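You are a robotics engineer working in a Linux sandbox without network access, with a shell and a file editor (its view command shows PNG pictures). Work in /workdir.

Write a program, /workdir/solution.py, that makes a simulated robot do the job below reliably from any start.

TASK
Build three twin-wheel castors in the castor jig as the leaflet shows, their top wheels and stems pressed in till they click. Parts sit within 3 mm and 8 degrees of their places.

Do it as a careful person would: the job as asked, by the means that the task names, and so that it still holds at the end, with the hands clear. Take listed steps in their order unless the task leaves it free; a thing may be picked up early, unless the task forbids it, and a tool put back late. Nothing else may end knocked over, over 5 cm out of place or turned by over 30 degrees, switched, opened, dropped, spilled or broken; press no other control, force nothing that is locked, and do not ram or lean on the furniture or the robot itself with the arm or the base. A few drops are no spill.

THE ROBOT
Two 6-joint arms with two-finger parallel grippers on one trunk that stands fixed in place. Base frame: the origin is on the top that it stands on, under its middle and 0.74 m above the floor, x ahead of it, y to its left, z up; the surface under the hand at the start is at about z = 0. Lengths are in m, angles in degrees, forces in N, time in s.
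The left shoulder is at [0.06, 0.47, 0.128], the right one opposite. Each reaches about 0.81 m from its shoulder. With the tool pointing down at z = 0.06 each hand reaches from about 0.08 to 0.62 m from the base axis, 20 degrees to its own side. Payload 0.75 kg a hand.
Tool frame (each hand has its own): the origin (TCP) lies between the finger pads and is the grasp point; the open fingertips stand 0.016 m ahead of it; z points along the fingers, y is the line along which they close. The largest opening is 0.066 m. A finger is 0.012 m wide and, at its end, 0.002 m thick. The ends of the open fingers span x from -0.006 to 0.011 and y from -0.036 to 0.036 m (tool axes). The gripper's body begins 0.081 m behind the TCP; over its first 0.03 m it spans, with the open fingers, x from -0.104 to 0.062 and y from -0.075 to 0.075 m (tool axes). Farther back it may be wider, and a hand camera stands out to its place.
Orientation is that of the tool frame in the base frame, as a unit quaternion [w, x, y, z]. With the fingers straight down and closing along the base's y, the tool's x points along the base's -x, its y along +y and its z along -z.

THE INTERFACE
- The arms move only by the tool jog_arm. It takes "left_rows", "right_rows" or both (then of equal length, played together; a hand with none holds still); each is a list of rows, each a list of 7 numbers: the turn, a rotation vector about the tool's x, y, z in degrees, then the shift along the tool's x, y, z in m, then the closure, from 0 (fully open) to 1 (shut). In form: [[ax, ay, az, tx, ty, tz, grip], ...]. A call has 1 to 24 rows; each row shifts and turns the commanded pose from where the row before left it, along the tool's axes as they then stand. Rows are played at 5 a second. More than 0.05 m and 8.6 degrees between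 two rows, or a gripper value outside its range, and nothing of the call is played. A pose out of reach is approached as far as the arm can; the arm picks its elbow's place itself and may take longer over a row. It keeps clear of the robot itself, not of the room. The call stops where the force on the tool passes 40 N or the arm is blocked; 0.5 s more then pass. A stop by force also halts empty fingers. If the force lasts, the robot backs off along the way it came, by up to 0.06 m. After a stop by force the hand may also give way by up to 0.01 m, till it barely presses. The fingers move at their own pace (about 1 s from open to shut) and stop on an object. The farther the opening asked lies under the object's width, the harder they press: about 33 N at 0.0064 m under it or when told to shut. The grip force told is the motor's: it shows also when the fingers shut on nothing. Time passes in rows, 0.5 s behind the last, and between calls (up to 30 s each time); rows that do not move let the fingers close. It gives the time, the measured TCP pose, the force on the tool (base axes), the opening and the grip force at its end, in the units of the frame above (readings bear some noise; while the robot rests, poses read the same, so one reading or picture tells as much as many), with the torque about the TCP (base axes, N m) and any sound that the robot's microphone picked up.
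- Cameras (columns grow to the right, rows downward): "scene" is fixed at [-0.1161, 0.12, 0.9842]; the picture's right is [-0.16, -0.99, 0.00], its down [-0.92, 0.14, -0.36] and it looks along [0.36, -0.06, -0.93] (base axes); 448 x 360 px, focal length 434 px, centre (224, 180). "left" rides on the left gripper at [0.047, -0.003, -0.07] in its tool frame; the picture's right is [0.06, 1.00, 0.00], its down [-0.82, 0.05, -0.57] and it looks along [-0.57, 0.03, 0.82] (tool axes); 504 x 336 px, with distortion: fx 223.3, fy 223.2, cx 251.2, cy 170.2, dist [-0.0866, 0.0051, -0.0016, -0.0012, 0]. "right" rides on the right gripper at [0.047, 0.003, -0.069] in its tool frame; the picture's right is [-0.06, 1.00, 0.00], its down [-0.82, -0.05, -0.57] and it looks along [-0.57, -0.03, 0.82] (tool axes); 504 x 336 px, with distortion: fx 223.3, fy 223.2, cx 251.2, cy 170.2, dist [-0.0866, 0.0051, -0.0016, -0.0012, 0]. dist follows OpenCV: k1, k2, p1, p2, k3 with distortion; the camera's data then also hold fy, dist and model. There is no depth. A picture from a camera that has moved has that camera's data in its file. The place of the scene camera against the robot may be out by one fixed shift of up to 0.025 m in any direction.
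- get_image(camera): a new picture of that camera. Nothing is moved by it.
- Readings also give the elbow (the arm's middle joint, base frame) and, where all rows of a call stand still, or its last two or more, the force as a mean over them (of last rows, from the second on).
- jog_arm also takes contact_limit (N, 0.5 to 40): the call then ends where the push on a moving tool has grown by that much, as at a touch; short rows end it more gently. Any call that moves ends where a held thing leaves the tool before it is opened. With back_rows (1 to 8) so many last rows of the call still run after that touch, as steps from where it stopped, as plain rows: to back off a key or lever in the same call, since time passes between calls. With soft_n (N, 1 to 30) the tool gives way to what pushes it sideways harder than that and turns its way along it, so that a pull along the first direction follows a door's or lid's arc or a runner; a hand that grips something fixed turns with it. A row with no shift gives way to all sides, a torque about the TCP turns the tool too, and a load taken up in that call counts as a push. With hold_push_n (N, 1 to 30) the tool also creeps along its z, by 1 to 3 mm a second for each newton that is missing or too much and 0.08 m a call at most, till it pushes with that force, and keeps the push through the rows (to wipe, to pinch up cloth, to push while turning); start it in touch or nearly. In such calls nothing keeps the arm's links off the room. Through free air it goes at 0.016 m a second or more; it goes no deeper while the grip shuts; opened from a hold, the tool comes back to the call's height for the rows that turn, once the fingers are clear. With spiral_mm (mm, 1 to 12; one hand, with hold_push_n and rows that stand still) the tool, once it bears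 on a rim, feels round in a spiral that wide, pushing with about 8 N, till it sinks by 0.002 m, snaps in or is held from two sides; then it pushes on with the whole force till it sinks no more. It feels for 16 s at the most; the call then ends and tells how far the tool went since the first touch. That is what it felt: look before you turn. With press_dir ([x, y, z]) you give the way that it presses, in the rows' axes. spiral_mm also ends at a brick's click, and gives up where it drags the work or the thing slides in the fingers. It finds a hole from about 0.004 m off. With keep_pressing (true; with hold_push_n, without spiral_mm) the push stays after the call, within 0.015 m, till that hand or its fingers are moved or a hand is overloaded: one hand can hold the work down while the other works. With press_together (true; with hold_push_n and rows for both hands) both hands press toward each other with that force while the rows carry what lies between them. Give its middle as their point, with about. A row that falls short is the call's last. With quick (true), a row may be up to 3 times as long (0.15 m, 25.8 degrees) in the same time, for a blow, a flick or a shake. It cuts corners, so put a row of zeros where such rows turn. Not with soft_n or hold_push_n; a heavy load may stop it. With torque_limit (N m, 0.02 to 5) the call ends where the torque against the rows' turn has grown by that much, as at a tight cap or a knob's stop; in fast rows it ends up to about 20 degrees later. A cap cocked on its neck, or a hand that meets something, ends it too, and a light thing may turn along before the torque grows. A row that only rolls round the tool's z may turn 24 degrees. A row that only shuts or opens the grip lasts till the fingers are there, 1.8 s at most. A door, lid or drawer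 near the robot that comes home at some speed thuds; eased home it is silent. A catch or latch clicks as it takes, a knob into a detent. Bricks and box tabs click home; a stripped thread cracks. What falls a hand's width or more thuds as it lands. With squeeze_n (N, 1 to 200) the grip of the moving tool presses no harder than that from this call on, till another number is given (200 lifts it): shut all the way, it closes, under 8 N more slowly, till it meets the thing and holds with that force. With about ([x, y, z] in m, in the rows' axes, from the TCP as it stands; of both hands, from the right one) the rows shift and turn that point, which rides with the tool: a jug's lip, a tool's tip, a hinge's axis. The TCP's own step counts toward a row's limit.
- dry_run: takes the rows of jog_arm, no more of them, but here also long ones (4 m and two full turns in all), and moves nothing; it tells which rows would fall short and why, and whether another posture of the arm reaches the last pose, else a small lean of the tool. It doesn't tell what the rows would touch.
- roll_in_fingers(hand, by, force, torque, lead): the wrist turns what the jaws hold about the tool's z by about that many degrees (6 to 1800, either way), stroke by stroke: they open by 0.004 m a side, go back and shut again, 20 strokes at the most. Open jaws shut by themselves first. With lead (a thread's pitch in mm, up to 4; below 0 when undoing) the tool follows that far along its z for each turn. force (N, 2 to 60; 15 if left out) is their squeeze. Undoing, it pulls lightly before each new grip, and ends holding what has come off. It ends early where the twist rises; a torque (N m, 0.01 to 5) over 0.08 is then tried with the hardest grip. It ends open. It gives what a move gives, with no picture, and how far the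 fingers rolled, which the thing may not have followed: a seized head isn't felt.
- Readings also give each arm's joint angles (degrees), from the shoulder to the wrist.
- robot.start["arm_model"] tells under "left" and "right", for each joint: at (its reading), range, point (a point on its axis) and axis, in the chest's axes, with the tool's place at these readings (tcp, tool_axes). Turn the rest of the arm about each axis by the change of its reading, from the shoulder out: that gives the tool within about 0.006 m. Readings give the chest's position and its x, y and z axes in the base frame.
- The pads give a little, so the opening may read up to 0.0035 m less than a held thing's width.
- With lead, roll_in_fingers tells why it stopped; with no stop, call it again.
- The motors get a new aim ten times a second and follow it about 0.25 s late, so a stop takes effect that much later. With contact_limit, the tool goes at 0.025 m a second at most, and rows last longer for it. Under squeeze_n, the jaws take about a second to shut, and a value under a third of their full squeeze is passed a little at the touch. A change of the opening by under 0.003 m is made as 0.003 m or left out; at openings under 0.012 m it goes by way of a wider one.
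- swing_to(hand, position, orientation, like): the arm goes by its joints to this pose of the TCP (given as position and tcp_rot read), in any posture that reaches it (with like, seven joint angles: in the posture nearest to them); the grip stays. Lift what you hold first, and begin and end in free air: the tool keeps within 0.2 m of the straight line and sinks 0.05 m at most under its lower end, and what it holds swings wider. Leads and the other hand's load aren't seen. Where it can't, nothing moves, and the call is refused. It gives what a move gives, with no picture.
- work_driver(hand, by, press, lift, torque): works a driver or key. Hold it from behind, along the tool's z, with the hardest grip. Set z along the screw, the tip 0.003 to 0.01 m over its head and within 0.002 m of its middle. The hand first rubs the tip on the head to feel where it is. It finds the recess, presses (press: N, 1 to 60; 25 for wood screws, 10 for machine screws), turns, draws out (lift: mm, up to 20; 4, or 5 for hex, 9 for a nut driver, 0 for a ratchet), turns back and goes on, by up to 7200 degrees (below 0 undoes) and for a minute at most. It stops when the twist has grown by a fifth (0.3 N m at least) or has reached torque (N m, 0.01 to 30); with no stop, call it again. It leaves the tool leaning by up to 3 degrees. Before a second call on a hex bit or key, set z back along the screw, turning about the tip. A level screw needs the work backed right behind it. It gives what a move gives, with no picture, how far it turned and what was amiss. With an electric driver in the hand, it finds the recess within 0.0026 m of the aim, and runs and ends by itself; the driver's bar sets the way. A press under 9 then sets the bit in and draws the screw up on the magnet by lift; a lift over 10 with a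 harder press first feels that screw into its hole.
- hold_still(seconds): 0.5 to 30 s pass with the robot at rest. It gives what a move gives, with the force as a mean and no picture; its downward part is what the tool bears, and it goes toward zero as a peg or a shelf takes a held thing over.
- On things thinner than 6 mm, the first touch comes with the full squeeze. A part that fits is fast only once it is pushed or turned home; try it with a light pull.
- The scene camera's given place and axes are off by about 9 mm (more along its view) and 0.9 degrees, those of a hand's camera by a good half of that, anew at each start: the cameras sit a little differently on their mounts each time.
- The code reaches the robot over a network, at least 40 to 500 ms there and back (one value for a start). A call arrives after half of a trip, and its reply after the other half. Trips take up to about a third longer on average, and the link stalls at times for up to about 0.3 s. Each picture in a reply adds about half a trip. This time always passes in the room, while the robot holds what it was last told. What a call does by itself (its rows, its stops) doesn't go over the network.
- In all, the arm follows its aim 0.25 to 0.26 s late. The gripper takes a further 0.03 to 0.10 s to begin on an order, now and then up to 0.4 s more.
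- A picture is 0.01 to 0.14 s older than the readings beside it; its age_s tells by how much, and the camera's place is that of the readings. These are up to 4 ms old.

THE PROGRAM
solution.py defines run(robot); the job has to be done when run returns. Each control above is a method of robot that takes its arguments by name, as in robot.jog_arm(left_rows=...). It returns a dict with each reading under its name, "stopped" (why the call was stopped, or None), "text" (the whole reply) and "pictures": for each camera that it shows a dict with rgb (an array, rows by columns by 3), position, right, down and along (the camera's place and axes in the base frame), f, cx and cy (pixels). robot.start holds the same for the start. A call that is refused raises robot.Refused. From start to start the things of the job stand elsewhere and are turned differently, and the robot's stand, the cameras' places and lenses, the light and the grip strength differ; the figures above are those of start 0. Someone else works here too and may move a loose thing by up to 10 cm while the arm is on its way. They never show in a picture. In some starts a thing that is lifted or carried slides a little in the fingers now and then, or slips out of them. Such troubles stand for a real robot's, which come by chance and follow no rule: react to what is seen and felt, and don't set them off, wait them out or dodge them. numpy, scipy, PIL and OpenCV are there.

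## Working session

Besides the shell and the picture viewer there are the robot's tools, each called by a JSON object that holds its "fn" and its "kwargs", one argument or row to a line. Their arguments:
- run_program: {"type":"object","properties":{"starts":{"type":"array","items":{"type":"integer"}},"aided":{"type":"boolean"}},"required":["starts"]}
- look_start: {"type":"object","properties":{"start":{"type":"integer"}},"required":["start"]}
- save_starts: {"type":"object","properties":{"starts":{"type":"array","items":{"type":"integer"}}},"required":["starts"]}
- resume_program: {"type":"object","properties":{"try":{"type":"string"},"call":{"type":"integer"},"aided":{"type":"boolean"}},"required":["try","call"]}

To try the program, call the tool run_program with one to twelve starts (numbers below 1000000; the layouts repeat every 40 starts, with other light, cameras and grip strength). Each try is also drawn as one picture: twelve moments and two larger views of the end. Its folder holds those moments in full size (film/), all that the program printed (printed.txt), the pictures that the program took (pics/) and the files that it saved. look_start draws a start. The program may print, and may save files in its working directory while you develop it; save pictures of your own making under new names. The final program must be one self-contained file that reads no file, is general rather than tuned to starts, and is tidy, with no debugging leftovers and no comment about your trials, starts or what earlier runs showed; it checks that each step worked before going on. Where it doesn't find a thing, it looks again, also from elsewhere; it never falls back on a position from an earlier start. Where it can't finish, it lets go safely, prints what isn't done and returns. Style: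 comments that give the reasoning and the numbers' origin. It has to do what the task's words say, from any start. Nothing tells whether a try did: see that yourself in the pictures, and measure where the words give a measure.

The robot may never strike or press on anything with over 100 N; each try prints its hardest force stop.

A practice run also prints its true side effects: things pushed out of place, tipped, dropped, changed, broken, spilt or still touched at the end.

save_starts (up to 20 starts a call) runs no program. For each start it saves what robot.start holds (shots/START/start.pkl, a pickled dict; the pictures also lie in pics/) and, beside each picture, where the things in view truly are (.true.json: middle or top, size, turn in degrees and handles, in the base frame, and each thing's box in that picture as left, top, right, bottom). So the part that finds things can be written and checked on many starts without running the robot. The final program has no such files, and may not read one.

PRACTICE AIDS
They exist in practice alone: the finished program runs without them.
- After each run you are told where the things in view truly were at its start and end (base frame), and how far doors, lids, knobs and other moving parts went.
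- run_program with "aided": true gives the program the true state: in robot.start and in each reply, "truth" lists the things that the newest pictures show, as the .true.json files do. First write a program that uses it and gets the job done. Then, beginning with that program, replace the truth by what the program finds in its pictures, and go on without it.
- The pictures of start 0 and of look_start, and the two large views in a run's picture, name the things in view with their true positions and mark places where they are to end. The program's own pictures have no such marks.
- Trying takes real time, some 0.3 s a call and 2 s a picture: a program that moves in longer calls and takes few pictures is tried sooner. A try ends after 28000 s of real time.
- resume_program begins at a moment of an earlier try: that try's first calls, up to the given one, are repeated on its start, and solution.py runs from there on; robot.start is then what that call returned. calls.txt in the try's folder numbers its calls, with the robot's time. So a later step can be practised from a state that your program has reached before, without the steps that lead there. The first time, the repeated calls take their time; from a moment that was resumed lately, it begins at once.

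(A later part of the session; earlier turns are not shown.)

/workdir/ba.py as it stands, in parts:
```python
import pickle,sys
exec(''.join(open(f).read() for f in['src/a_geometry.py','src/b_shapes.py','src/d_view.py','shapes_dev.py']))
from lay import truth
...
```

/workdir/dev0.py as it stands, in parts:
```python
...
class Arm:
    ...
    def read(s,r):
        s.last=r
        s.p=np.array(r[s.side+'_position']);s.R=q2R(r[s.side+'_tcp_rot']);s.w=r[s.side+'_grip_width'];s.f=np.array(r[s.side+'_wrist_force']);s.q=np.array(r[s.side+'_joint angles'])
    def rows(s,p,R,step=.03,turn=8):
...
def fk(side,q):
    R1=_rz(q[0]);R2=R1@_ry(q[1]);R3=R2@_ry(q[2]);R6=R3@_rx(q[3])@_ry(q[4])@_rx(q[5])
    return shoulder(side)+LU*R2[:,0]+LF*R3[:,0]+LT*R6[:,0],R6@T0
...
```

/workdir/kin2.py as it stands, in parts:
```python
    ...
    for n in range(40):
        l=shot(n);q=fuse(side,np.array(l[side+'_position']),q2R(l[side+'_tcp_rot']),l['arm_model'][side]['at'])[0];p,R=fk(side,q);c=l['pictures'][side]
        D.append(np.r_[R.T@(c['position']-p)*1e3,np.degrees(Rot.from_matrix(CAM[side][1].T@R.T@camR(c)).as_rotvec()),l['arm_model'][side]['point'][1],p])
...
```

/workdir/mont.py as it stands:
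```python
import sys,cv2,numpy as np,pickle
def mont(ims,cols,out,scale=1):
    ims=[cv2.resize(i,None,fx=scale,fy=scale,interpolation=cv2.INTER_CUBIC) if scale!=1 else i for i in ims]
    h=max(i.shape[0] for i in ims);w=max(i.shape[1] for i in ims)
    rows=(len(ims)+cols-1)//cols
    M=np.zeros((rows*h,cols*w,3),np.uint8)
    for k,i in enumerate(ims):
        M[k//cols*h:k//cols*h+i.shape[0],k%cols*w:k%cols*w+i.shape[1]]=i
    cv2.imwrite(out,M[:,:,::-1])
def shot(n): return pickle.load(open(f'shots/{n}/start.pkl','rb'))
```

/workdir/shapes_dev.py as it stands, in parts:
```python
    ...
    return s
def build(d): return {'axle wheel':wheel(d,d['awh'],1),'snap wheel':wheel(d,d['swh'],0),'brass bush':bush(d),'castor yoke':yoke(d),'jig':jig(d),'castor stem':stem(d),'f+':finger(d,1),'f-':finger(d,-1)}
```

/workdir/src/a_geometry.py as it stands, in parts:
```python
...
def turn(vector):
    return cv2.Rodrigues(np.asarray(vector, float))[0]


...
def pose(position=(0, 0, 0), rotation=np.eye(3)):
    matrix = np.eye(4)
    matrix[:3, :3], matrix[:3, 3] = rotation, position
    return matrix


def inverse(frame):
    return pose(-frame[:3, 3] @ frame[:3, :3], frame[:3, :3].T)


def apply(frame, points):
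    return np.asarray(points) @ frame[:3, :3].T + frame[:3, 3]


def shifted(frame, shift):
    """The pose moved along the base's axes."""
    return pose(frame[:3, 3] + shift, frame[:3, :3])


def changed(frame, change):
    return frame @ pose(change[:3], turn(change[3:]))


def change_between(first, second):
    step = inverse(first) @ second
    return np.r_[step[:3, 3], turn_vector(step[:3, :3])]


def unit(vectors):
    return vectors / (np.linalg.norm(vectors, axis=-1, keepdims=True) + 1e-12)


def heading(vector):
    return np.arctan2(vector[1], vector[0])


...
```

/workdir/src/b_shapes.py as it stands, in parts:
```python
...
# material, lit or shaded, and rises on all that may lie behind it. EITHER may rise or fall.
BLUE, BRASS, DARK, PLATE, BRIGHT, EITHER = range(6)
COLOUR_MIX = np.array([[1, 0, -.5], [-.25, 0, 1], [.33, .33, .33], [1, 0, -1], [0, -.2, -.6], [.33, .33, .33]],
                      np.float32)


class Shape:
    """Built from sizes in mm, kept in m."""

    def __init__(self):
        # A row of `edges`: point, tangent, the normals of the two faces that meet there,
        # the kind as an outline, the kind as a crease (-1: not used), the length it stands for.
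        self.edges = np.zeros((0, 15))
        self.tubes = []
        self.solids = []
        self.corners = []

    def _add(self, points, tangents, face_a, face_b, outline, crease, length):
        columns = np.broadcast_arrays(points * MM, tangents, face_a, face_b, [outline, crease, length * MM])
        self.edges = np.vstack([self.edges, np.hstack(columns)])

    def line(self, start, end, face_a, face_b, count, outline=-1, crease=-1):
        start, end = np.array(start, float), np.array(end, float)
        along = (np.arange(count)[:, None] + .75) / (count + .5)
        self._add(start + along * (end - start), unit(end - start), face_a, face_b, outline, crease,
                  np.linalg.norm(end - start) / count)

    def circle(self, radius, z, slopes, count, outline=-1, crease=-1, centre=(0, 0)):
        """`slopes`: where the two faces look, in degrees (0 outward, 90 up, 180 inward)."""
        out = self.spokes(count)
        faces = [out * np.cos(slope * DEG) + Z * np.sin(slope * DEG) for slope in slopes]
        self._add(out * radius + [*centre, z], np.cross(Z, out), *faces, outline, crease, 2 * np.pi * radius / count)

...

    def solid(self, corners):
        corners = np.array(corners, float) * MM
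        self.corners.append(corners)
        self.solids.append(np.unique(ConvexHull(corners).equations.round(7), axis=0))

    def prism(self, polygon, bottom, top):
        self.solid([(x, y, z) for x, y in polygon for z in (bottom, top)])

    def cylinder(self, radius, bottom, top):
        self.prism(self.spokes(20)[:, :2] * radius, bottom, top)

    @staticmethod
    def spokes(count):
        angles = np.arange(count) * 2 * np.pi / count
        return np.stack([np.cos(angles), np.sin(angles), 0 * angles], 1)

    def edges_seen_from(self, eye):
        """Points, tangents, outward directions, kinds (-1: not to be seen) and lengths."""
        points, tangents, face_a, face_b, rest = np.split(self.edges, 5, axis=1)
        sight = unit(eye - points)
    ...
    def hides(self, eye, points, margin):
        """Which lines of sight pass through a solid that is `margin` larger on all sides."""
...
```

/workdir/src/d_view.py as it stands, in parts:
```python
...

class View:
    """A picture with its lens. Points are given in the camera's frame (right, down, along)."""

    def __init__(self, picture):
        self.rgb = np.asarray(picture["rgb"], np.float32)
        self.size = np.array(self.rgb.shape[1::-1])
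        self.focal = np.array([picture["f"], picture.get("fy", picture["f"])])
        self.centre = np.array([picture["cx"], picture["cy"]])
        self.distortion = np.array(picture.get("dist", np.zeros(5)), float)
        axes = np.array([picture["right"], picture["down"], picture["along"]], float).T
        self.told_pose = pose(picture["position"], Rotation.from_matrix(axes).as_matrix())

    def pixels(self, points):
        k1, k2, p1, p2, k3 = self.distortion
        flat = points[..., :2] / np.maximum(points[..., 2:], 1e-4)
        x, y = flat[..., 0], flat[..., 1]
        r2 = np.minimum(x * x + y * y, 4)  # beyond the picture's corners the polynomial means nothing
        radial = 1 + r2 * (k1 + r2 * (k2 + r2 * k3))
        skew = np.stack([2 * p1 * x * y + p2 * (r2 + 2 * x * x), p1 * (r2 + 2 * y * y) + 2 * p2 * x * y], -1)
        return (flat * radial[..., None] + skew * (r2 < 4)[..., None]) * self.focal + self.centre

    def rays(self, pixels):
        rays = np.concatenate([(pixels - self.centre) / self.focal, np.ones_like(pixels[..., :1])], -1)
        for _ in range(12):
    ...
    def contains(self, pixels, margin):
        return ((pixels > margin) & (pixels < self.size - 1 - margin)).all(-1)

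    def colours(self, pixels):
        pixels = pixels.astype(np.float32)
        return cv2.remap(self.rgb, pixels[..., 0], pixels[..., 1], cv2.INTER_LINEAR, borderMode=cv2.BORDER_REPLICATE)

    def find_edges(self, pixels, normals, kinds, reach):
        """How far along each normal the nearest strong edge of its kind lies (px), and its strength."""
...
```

View /workdir/v/a.png

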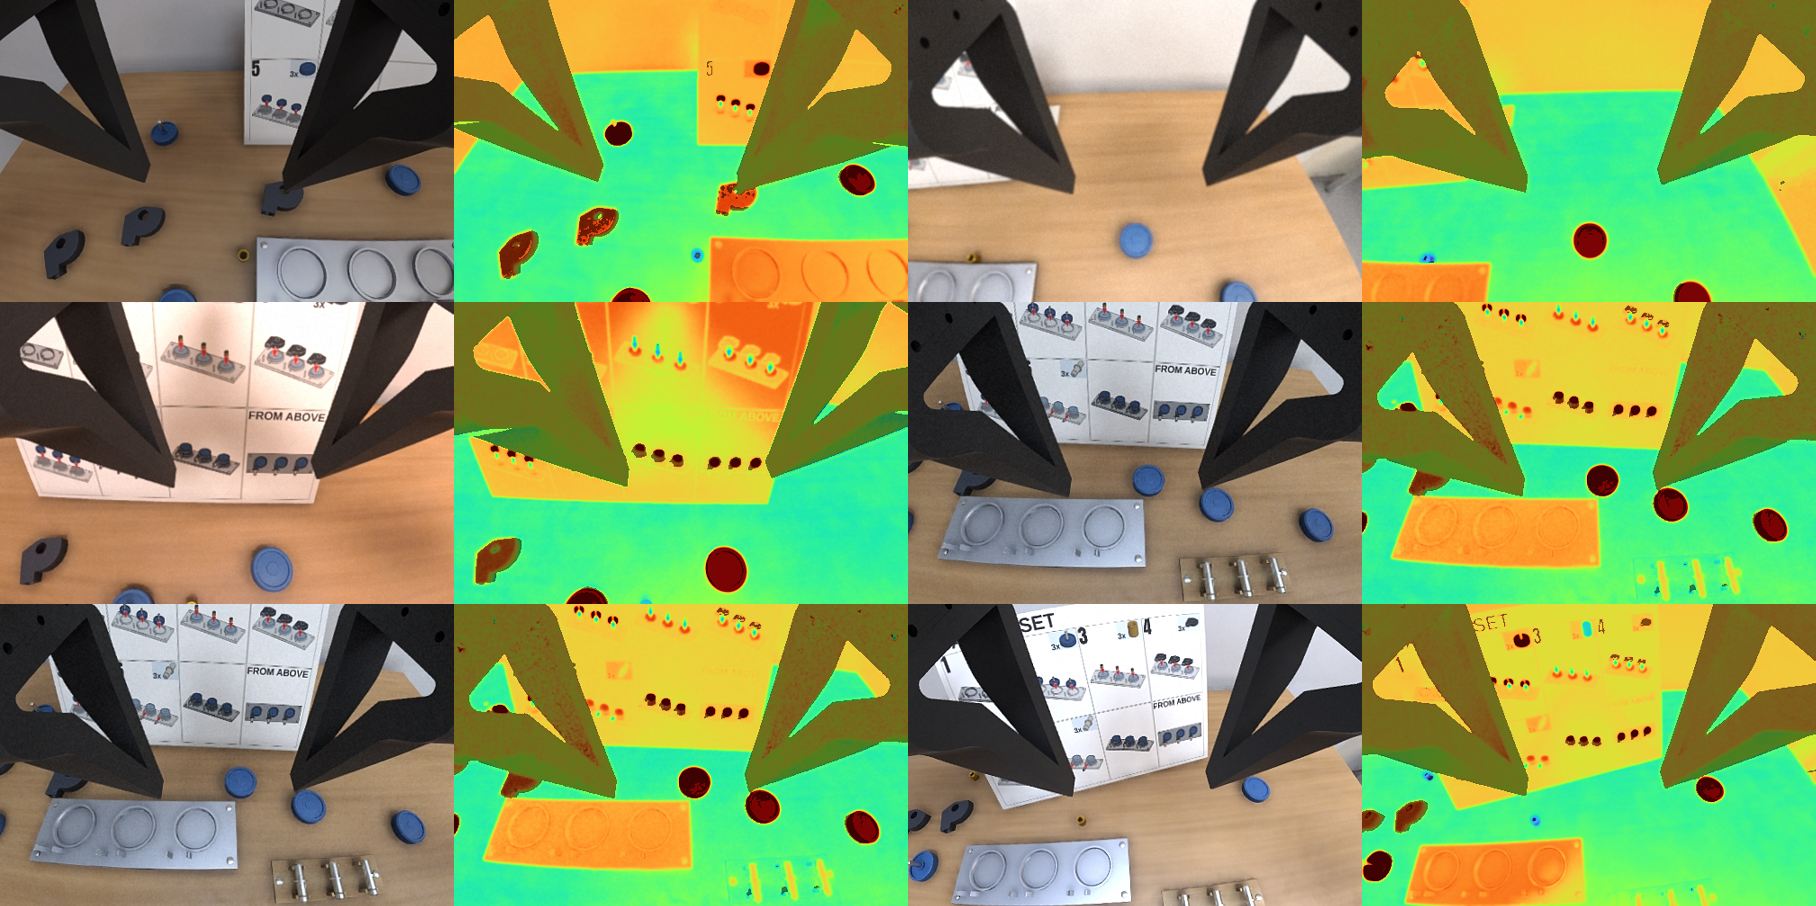

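```bash
cd /workdir && python - <<'E'
import re
s=open('src/b_shapes.py').read()
s=s.replace('''BLUE, BRASS, DARK, PLATE, BRIGHT, EITHER = range(6)
COLOUR_MIX = np.array([[1, 0, -.5], [-.25, 0, 1], [.33, .33, .33], [1, 0, -1], [0, -.2, -.6], [.33, .33, .33]],
                      np.float32)
''','''BLUE, BRASS, DARK, PALE, EITHER, WOOD = range(6)
COLOUR_MIX = np.array([[1, 0, -.5], [-.25, 0, 1], [.33, .33, .33], [1, 0, -1], [.33, .33, .33]], np.float32)
''')
a=s.index('    def circle(');b=s.index('    def solid(')
s=s[:a]+'''    def circle(self, radius, z, slopes, outline=-1, crease=-1, centre=(0, 0)):
        """`slopes`: where the two faces look, in degrees (0 outward, 90 up, 180 inward)."""
        out = self.spokes(int(12 + 1.5 * radius))
        faces = [out * np.cos(slope * DEG) + Z * np.sin(slope * DEG) for slope in slopes]
        self._add(out * radius + [*centre, z], np.cross(Z, out), *faces, outline, crease, 2 * np.pi * radius / len(out))

    def lathe(self, profile, outline):
        """A convex body turned round the z axis; `profile` holds (radius, z) from the bottom up."""
        sides = list(zip(profile, profile[1:]))
        slopes = [-90] + [np.arctan2(low[0] - high[0], high[1] - low[1]) / DEG for low, high in sides] + [90]
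        for (radius, z), *pair in zip(profile, slopes, slopes[1:]):
            self.circle(radius, z, pair, outline)
        for (radius, bottom), (next_radius, top) in sides:
            if radius == next_radius and top - bottom > 5:  # a tube's outline depends on where it is seen from
                self.tubes.append((radius * MM, np.arange(bottom + 1.5, top - 1, 2) * MM, outline))
        self.solid(np.vstack([self.spokes(20) * radius + Z * z for radius, z in profile]))

'''+s[b:]
a=s.index('    def cylinder(');b=s.index('    @staticmethod')
s=s[:a]+s[b:]
s+='''
    def distances(self, points):
        """From each point to the nearest solid: below zero inside, and a little short off a corner."""
        return np.min([(points @ faces[:, :3].T + faces[:, 3]).max(1) for faces in self.solids], axis=0)
'''
open('src/b_shapes.py','w').write(s)
E
cat > src/c_parts.py <<'E'


# ---------------------------------------------------------------------------------------------
# The things of the job. Their sizes (mm) are measured from close pictures of the parts.
# ---------------------------------------------------------------------------------------------

NESTS = np.array([85, 0, -85]) * MM  # along the jig's y, from the robot's left to its right
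PLATE_TOP = 11.8 * MM
PIN_TOP = 41.8 * MM                  # above the axle wheel's foot


def outline_of(polygon):
    """Each side of a counter-clockwise polygon as start, end and outward normal."""
    return [(a, b, unit(np.array([b[1] - a[1], a[0] - b[0], 0]))) for a, b in zip(polygon, polygon[1:] + polygon[:1])]


def rectangle(x_range, y_range):
    return [(x_range[i], y_range[j]) for i, j in ((0, 0), (1, 0), (1, 1), (0, 1))]


def wheel_shape(height, recess, pin=False):
    shape = Shape()
    shape.lathe([(23.5, 0), (24.85, 1.4), (24.85, height - .85), (24, height)], BLUE)
    shape.circle(recess, height, (90, 180), EITHER, EITHER)
    if pin:
        shape.lathe([(3.9, 13), (3.9, 40.6), (2.7, PIN_TOP / MM)], EITHER)
    return shape


def bush_shape():
    shape = Shape()
    shape.lathe([(6.85, .4), (6.85, 15), (5.5, 16.4)], BRASS)
    shape.circle(4.5, 16.4, (90, 180), EITHER, EITHER)
    return shape


def yoke_shape():
    """The origin is under the middle of the bore, and the socket looks along -x."""
    shape, top = Shape(), 15.9
    arc = [(27.8 * np.cos(angle * DEG), 27.8 * np.sin(angle * DEG)) for angle in range(180, 271, 15)]
    polygon = [(-37.7, 27.3), (-37.8, 8.8), (-26.9, 7.25), *arc, (7.1, -26.7), (12.9, -.15), (11.3, 8.1), (1.8, 27.35)]
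    sides = outline_of(polygon)
    for start, end, normal in sides:
        count = int(np.hypot(*np.subtract(end, start)) / 2.4)
        shape.line((*start, top), (*end, top), Z, normal, count, DARK)
        shape.line((*start, .5), (*end, .5), -Z, normal, count, DARK)
    for corner in (0, 1, 10, 13):
        shape.line((*polygon[corner], 0), (*polygon[corner], top), sides[corner - 1][2], sides[corner][2], 6, DARK)
    shape.circle(7.5, top, (90, 180), EITHER, EITHER)
    shape.prism(polygon[2:], 0, top)
    shape.prism(polygon[:3] + polygon[-1:], 0, top)
    return shape


def stem_shape():
    """The origin is the middle, and z points to the plain end, which goes into the socket."""
    shape = Shape()
    shape.lathe([(3.5, -20.6), (5.25, -18.85), (5.25, .65)], PALE)
    shape.lathe([(8, .65), (8, 2.7)], PALE)
    shape.lathe([(4.75, 2.7), (4.75, 18.85), (3, 20.6)], PALE)
    return shape


def jig_shape():
    """The origin is on the table under the middle nest, and the posts stand towards -x."""
    shape, top, plate = Shape(), 11.6, rectangle((-49.8, 39.65), (-139.7, 139.7))
    for start, end, normal in outline_of(plate):
        count = int(np.hypot(*np.subtract(end, start)) / 3.5)
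        shape.line((*start, top), (*end, top), Z, normal, count, PALE, PALE)
        shape.line((*start, .7), (*end, .7), -Z, normal, count // 2, EITHER)
    shape.prism(plate, 0, top)
    for y in NESTS / MM:
        shape.circle(29.9, 17.9, (90, 0), EITHER, EITHER, (0, y))
        shape.circle(27.15, 17.9, (90, 180), EITHER, EITHER, (0, y))
        shape.circle(29.9, top, (-90, 0), EITHER, -1, (0, y))
        shape.circle(25.7, top, (-90, 180), EITHER, -1, (0, y))
        for y_range in ((y + 5.8, y + 7.6), (y + 28.6, y + 32)):
            post = rectangle((-37.8, -31.5), y_range)
            sides = outline_of(post)
            for corner in range(4):
                shape.line((*post[corner], 14), (*post[corner], 31), sides[corner - 1][2], sides[corner][2], 6, EITHER)
            shape.prism(post, top, 36)
    return shape


def leaflet_shape():
    """A card that leans back on a prop. The origin is the middle of its foot, and it faces -x."""
    shape, face = Shape(), unit(np.array([-265, 0, 135]))
    shape.line((0, -210, 0), (0, 210, 0), face, -Z, 50, PALE)
    for y in (-210, 210):
        shape.line((0, y, 0), (45, y, 88), face, unit(np.sign(y) * Y - 9 * face), 15, PALE)
    shape.solid([(x, y, z) for x, z in ((0, 0), (135, 265), (193, 0)) for y in (-210, 210)])
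    return shape


def finger_shape(side):
    """A wedge in the tool's axes, as it stands when shut, with the slide that carries it."""
    shape, mirror = Shape(), np.array([1, side, 1])

    def corner(behind_tip, x_sign, outer):
        return mirror * [x_sign * (5 + .28 * behind_tip), 2 + .42 * behind_tip if outer else .1 * behind_tip,
                         16 - behind_tip]

    shape.line(corner(0, -1, False), corner(46, -1, False), -side * Y, -X, 30, DARK)
    shape.line(corner(0, 1, False), corner(0, -1, False), -side * Y, Z, 6, DARK)
    shape.line(corner(0, 1, True), corner(26, 1, True), X, mirror * [0, .8, .6], 20, DARK, DARK)
    shape.solid([corner(*choice) for choice in itertools.product((0, 68), (-1, 1), (False, True))])
    shape.solid([mirror * choice for choice in itertools.product((0, 20), (14, 38), (-27, -60))])
    return shape


class Kind:
    """`rests`: the poses in which it may be met, up to a turn about the vertical."""

    def __init__(self, name, shape, colour, rests=(), symmetric=False):
        self.name, self.shape, self.colour, self.rests, self.symmetric = name, shape, colour, rests, symmetric
        corners = np.vstack(shape.corners)
        self.middle = (corners.min(0) + corners.max(0)) / 2
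        self.radius = np.linalg.norm(corners - self.middle, axis=1).max()


IN_RACK = pose(Z * 21.4 * MM, turn(Y * 90 * DEG))
AXLE_WHEEL = Kind("axle wheel", wheel_shape(14.8, 21, pin=True), BLUE, [pose()], True)
SNAP_WHEEL = Kind("top wheel", wheel_shape(14.2, 21.9), BLUE, [pose()], True)
BUSH = Kind("bush", bush_shape(), BRASS, [pose()], True)
YOKE = Kind("yoke", yoke_shape(), DARK, [pose()])
STEM = Kind("stem", stem_shape(), PALE, [IN_RACK], True)
JIG = Kind("jig", jig_shape(), PALE)
LEAFLET = Kind("leaflet", leaflet_shape(), PALE)
FINGERS = {side: Kind("finger", finger_shape(side), DARK) for side in (-1, 1)}
E
python - <<'E'
s=open('/workdir/src/d_view.py').read()
a=s.index('    def __init__');b=s.index('    def pixels')
s=s[:a]+'''    def __init__(self, picture):
        self.size = np.array(picture["rgb"].shape[1::-1])
        self.focal = np.array([picture["f"], picture["fy"]])
        self.centre = np.array([picture["cx"], picture["cy"]])
        self.distortion = np.array(picture["dist"], float)
        self.rgb = self.balanced(np.asarray(picture["rgb"], np.float32))
        red, green, blue = cv2.GaussianBlur(self.rgb, (0, 0), .6).transpose(2, 0, 1)
        self.materials = np.select([blue > 1.4 * red + 10, (blue < .38 * red) & (red > 45),
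                                    (blue > .75 * red) & (green < 88), blue > .78 * red, red < 40],
                                   [BLUE, BRASS, DARK, PALE, DARK], WOOD).astype(np.uint8)

    @staticmethod
    def balanced(rgb):
        """Takes out the light's and the camera's cast by bringing the table's wood to one colour."""
        sample = rgb[::3, ::3].reshape(-1, 3)
        red, _, blue = sample.T
        wood = sample[(blue < .75 * red) & (blue > .3 * red) & (red > 60)]
        return rgb * np.float32([160, 126, 93] / np.median(wood, axis=0)) if len(wood) > 100 else rgb

'''+s[b:]
a=s.index('    def colours(')
s=s[:a]+'''    def silhouette(self, shape, placed, grow=0):
        """The pixels that a shape covers when it stands at `placed`, widened by `grow` pixels."""
        mask = np.zeros(self.materials.shape, np.uint8)
        for corners in shape.corners:
            corners = apply(placed, corners)
            corners = corners[corners[:, 2] > .003]
            if len(corners) > 2:  # straight edges bend in the picture, so each is drawn in pieces
                hull = corners[cv2.convexHull(np.float32(corners[:, :2] / corners[:, 2:]), returnPoints=False)[:, 0]]
                pieces = np.linspace(hull, np.roll(hull, -1, axis=0), 8, endpoint=False, axis=1).reshape(-1, 3)
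                cv2.fillPoly(mask, [np.int32(self.pixels(pieces).clip(-4000, 4000) * 16)], 1, shift=4)
        return widened(mask, grow)

'''+s[a:]
s=s.replace('''class View:''','''def widened(mask, pixels):
    """A mask grown by so many pixels, or shrunk if they are negative."""
    disc = cv2.getStructuringElement(cv2.MORPH_ELLIPSE, (2 * abs(pixels) + 1,) * 2)
    return (cv2.dilate if pixels > 0 else cv2.erode)(mask.astype(np.uint8), disc) > 0


def centroid(mask):
    moments = cv2.moments(mask.astype(np.uint8))
    return np.array([moments["m10"], moments["m01"]]) / max(moments["m00"], 1)


class View:''')
s+='''

class Fit:
    """Lays a shape's edges on those in a picture, from a guessed pose with a known covariance.

    `blockers` are (shape, pose) of what may hide it. Afterwards `support` is the share of its
    outline that has an edge under it, `length` how much outline could be seen (px), and
    `information` and `pull` are the normal equations for the change of the guess.
    """

    def __init__(self, view, shape, guess, covariance, blockers):
        self.view, self.shape, self.blockers = view, shape, blockers
        self.placed, self.change = guess, np.zeros(6)
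        self.support = self.length = self.surprise = 0
        reach, fine_rounds = None, 0
        while fine_rounds < 3:
            pixels, normals, kinds, slopes, lengths = self.edges(fine=reach is not None and reach < 4)
            if len(pixels) < 6:
                self.support = self.length = 0
                return
            if reach is None:
                reach = np.clip(2.5 * np.sqrt(np.percentile(((slopes @ covariance) * slopes).sum(1), 90)), 2.5, 25)
            offsets, strengths = view.find_edges(pixels, normals, kinds, reach)
            sure = kinds != EITHER
            # Points nearer together than 4 px tell the same; an edge under 7 grey levels a pixel may be grain.
            weights = np.minimum(1, lengths / 4) * strengths ** 2 / (strengths ** 2 + 7 ** 2) * np.where(sure, 1, .3)
            self.weigh(slopes, offsets, weights / (1 + (offsets * 3.5 / reach) ** 2), sure)
            solved = np.linalg.solve(np.eye(6) + self.information @ covariance, self.pull)
            self.change = covariance @ solved
            self.placed, self.surprise = changed(guess, self.change), self.change @ solved
            self.length = lengths[sure].sum()
            self.support = lengths[sure & (abs(offsets) < 1.2) & (strengths > 3)].sum() / (self.length + 1e-9)
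            reach = max(2, .6 * reach)
            fine_rounds += reach == 2

    def edges(self, fine):
        """The edge points in sight: pixel, outward normal, kind, motion along the normal with the pose, length."""
        rotation = self.placed[:3, :3]
        points, tangents, outward, kinds, lengths = self.shape.edges_seen_from(inverse(self.placed)[:3, 3])
        seen = apply(self.placed, points)
        keep = np.flatnonzero((kinds >= 0) & (fine | (kinds != EITHER)) & (seen[:, 2] > .01)
                              & self.view.contains(self.view.pixels(seen), 4))
        for shape, placed, margin in [(self.shape, self.placed, -.2 * MM)] + [(*b, 1.2 * MM) for b in self.blockers]:
            back = inverse(placed)
            keep = keep[~shape.hides(back[:3, 3], apply(back, seen[keep]), margin)]
        pixels = self.view.pixels(seen[keep])
        motion = np.stack([(self.view.pixels(seen[keep] + 1e-6 * axis) - pixels) / 1e-6 for axis in rotation.T], -1)
        along, out = (np.einsum("nij,nj->ni", motion, vectors[keep]) for vectors in (tangents, outward))
        normals = unit(along[:, ::-1] * [1, -1])
        normals *= np.sign((normals * out).sum(1))[:, None]
        slopes = np.einsum("ni,nij->nj", normals, motion)
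        return (pixels, normals, kinds[keep], np.c_[slopes, np.cross(points[keep], slopes)],
                np.linalg.norm(along, axis=1) * lengths[keep])

    def weigh(self, slopes, offsets, weights, sure):
        """Neighbouring points err alike, so all count as 30 at the most. Blur and an error of size move
        the whole outline in or out; that is a seventh unknown, which is eliminated here."""
        scale = np.linalg.norm(slopes[:, :3], axis=1)  # px per m
        weights = weights / (1 + weights.sum() / 30) / (.3 ** 2 + (.1 * MM * scale) ** 2)
        rows = np.c_[slopes, offsets + slopes @ self.change, sure]
        normal = rows.T @ (rows * weights[:, None])
        normal[7, 7] += 1 / (.25 ** 2 + (.08 * MM * scale.mean()) ** 2)
        normal -= np.outer(normal[7], normal[7]) / normal[7, 7]
        self.information, self.pull = normal[:6, :6], normal[:6, 6]
'''
open('/workdir/src/d_view.py','w').write(s)
E
cat > src/e_filter.py <<'E'


# ---------------------------------------------------------------------------------------------
# One Kalman filter holds all that is unknown: the errors of both arms and the poses of the things.
# ---------------------------------------------------------------------------------------------

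def spread(shift_mm, turn_degrees):
    """The six standard deviations of a pose."""
    return np.r_[np.broadcast_to(shift_mm, 3) * MM, np.broadcast_to(turn_degrees, 3) * DEG]


def covariance_of(deviations, axes=np.eye(3)):
    """The covariance of a pose whose deviations are given along other axes (the columns of `axes`)."""
    factor = np.kron(np.eye(2), axes) * deviations
    return factor @ factor.T


class Unknown:
    """A vector or a pose, with its rows in the filter's covariance."""

    def __init__(self, value, rows):
        self.value, self.rows = value, rows
        self.block = np.ix_(rows, rows)

    def moved(self, change):
        return changed(self.value, change) if self.value.ndim == 2 else self.value + change


class Filter:
    def __init__(self):
        self.unknowns = []
        self.covariance = np.zeros((0, 0))

    def add(self, value, covariance):
        unknown = Unknown(np.array(value, float), len(self.covariance) + np.arange(len(covariance)))
        self.unknowns.append(unknown)
        self.covariance = np.pad(self.covariance, (0, len(covariance)))
        self.loosen(unknown, covariance)
        return unknown

    def loosen(self, unknown, covariance):
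        self.covariance[unknown.block] += covariance

    def fade(self, unknown, kept, covariance):
        """Forgets all but a share of an unknown whose mean is zero and whose covariance is given."""
        unknown.value = unknown.value * kept
        self.covariance[unknown.rows] *= kept
        self.covariance[:, unknown.rows] *= kept
        self.loosen(unknown, covariance * (1 - kept ** 2))

    def linearised(self, function, unknowns):
        """A pose that depends on some unknowns, and its Jacobian."""
        value, jacobian = function(), np.zeros((6, len(self.covariance)))
        for unknown in unknowns:
            kept = unknown.value
            for row, step in zip(unknown.rows, np.eye(len(unknown.rows)) * 1e-6):
                unknown.value = unknown.moved(step)
                jacobian[:, row] = change_between(value, function()) / 1e-6
                unknown.value = kept
        return value, jacobian

    def redefine(self, unknown, function, unknowns):
        unknown.value, jacobian = self.linearised(function, unknowns)
        self.covariance[unknown.rows] = jacobian @ self.covariance
        self.covariance[:, unknown.rows] = self.covariance @ jacobian.T

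    def update(self, jacobian, information, pull):
        cross = self.covariance @ jacobian.T
        gain = cross @ np.linalg.inv(np.eye(6) + information @ jacobian @ cross)
        change = gain @ pull
        for unknown in self.unknowns:
            unknown.value = unknown.moved(change[unknown.rows])
        left = self.covariance - gain @ information @ cross.T
        # A twentieth of each correction stays in doubt, for what the linearisation has missed.
        self.covariance = (left + left.T) / 2 + np.diag((change / 20) ** 2)
E
cat > src/f_kinematics.py <<'E'


# ---------------------------------------------------------------------------------------------
# An arm: waist, shoulder, elbow, forearm roll, wrist pitch and wrist roll, all zero when it is
# stretched along x. The sizes and ranges are those of robot.start["arm_model"].
# ---------------------------------------------------------------------------------------------

LINKS = np.array([.3059, .3, .1997])
JOINT_RANGE = np.array([[-170, -175, -5, -100, 12, -165], [170, -12, 160, 100, 123, 165]]) * DEG  # with a margin
DOWN = np.diag([-1., 1, -1])
TIPS = Z * 16 * MM
FULL_OPENING = .066


def chain(joints, links=LINKS):
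    """The elbow's and the wrist's place and the tool's pose, from the shoulder."""
    upper = turn(Z * joints[0]) @ turn(Y * joints[1])
    fore = upper @ turn(Y * joints[2])
    tool = fore @ turn(X * joints[3]) @ turn(Y * (joints[4] + np.pi / 2)) @ turn(Z * joints[5])
    elbow = links[0] * upper[:, 0]
    wrist = elbow + links[1] * fore[:, 0]
    return elbow, wrist, pose(wrist + links[2] * tool[:, 2], tool)


def solve_chain(tool, links=LINKS):
    """The joints, elbow up, for a pose given from the shoulder; NaN where it is out of reach."""
    wrist = tool[:3, 3] - links[2] * tool[:3, 2]
    span = np.linalg.norm(wrist)
    bend = (span ** 2 - links[0] ** 2 - links[1] ** 2) / (2 * links[0] * links[1])
    if abs(bend) > 1:
        return np.full(6, np.nan)
    waist, elbow = heading(wrist), np.arccos(bend)
    shoulder = -np.arcsin(wrist[2] / span) - np.arctan2(links[1] * np.sin(elbow), links[0] + links[1] * bend)
    hand = (turn(Z * waist) @ turn(Y * (shoulder + elbow))).T @ tool[:3, :3]
    return np.array([waist, shoulder, elbow, np.arctan2(hand[1, 2], -hand[2, 2]),
                     np.arccos(np.clip(hand[0, 2], -1, 1)), np.arctan2(hand[0, 1], -hand[0, 0])])


def weight_levers(joints):
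    """How hard the arm's own weight turns each joint, about 1 where the limb behind it is level."""
    fore = joints[1] + joints[2]
    hand_out = np.cos(fore) * np.cos(joints[4]) - np.sin(fore) * np.cos(joints[3]) * np.sin(joints[4])
    hand_aside = np.sin(joints[3]) * np.sin(joints[4])
    return np.array([0, np.cos(joints[1]) + .5 * np.cos(fore) + .15 * hand_out, np.cos(fore) + .3 * hand_out,
                     -hand_aside * np.cos(fore), hand_out, 0])


class ArmModel:
    """Where an arm's fingers and camera truly are, given what its motors read."""

    WOBBLE = covariance_of(spread(.4, .12))  # what the errors below leave unexplained; it changes with the posture

    def __init__(self, side, belief):
        self.side, self.belief = side, belief
        self.sign = 1 if side == "left" else -1
        self.shoulder = np.array([.06, .47 * self.sign, .128])
        self.joints, self.opening = np.zeros(6), FULL_OPENING
        self.offsets = belief.add(np.zeros(6), np.diag(np.array([1, 1, 1, 3, 3, 3]) * DEG) ** 2)
        self.sag = belief.add(np.full(6, .4 * DEG), np.eye(6) * (.6 * DEG) ** 2)
        self.links = belief.add(LINKS, np.eye(3) * (.7 * MM) ** 2)
        self.base = belief.add(pose(self.shoulder), covariance_of(spread(3, .2)))
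        self.hand = belief.add(pose(), covariance_of(spread(.6, .4)))
        self.wobble = belief.add(np.zeros(6), self.WOBBLE)
        axes = turn(-Z * 3.44 * DEG * self.sign) @ turn(-Y * 35.1 * DEG) @ turn(Z * 90 * DEG)  # as the task gives them
        self.mount = belief.add(pose([.047, -.003 * self.sign, -.07], axes), covariance_of(spread([4, 4, 8], .7)))
        self.unknowns = [self.offsets, self.sag, self.links, self.base, self.hand, self.wobble, self.mount]

    def read(self, reply):
        w, *vector = reply[self.side + "_tcp_rot"]
        self.reading = pose(reply[self.side + "_position"], Rotation.from_quat([*vector, w]).as_matrix())
        self.opening = reply[self.side + "_grip_width"]
        joints = solve_chain(shifted(self.reading, -self.shoulder))
        if np.isfinite(joints).all():
            self.belief.fade(self.wobble, np.exp(-np.linalg.norm(joints - self.joints)), self.WOBBLE)
            self.joints = joints

    def tool(self, joints=None):
        joints = self.joints if joints is None else joints
        true_joints = joints + self.offsets.value + self.sag.value * weight_levers(joints)
        return changed(self.base.value @ chain(true_joints, self.links.value)[2] @ self.hand.value, self.wobble.value)

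    def camera(self):
        return self.tool() @ self.mount.value

    def joints_for(self, tool):
        """What the motors read when the tool truly has this pose; NaN where it is out of reach."""
        flange = inverse(self.base.value) @ tool @ inverse(changed(self.hand.value, self.wobble.value))
        joints = unbent = solve_chain(flange, self.links.value) - self.offsets.value
        for _ in range(2):
            joints = unbent - self.sag.value * weight_levers(joints)
        return joints

    def reaches(self, tool):
        joints = self.joints_for(tool)
        return bool((joints > JOINT_RANGE[0]).all() and (joints < JOINT_RANGE[1]).all())

    def finger(self, side):
        """A finger's pose in the camera's frame."""
        return inverse(self.mount.value) @ pose(Y * side * self.opening / 2)
E
cat > lib.py <<'E'
import glob,pickle,sys
exec(compile(''.join(open(f).read() for f in sorted(glob.glob('/workdir/src/*.py'))),'/workdir/all.py','exec'))
open('/workdir/all.py','w').write(''.join(open(f).read() for f in sorted(glob.glob('/workdir/src/*.py'))))
from mont import mont,shot
np.set_printoptions(precision=2,suppress=True,linewidth=170)
E
python - <<'E'
from lib import *
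import dev0,cal0
q=np.radians([20,-60,70,10,80,33]);print(chain(q)[2]-pose(dev0.fk('left',q)[0]-dev0.shoulder('left'),dev0.fk('left',q)[1]),solve_chain(chain(q)[2])/DEG)
for s in('left','right'): print(ArmModel(s,Filter()).mount.value[:3,:3]-cal0.CAM[s][1])
print([ [len(f) for f in k.shape.solids] for k in (AXLE_WHEEL,BUSH,YOKE,STEM,JIG)],chain(q)[2][:3,2]@turn(Z*q[0]),weight_levers(q))
E
```

```text
[[ 0.  0. -0. -0.]
 [-0.  0. -0. -0.]
 [ 0. -0.  0. -0.]
 [ 0.  0.  0.  0.]] [ 20. -60.  70.  10.  80.  33.]
[[ 0.     -0.0001  0.0001]
 [-0.      0.0001  0.    ]
 [ 0.      0.0001  0.    ]]
[[-0.     -0.0001  0.0001]
 [-0.     -0.0001 -0.    ]
 [ 0.      0.0001  0.    ]]
[[62, 42], [42], [14, 6], [42, 22, 42], [6, 6, 6, 6, 6, 6, 6]] [ 0.0026  0.171  -0.9853] [ 0.      0.9928  0.9856 -0.1684  0.0026  0.    ]
```

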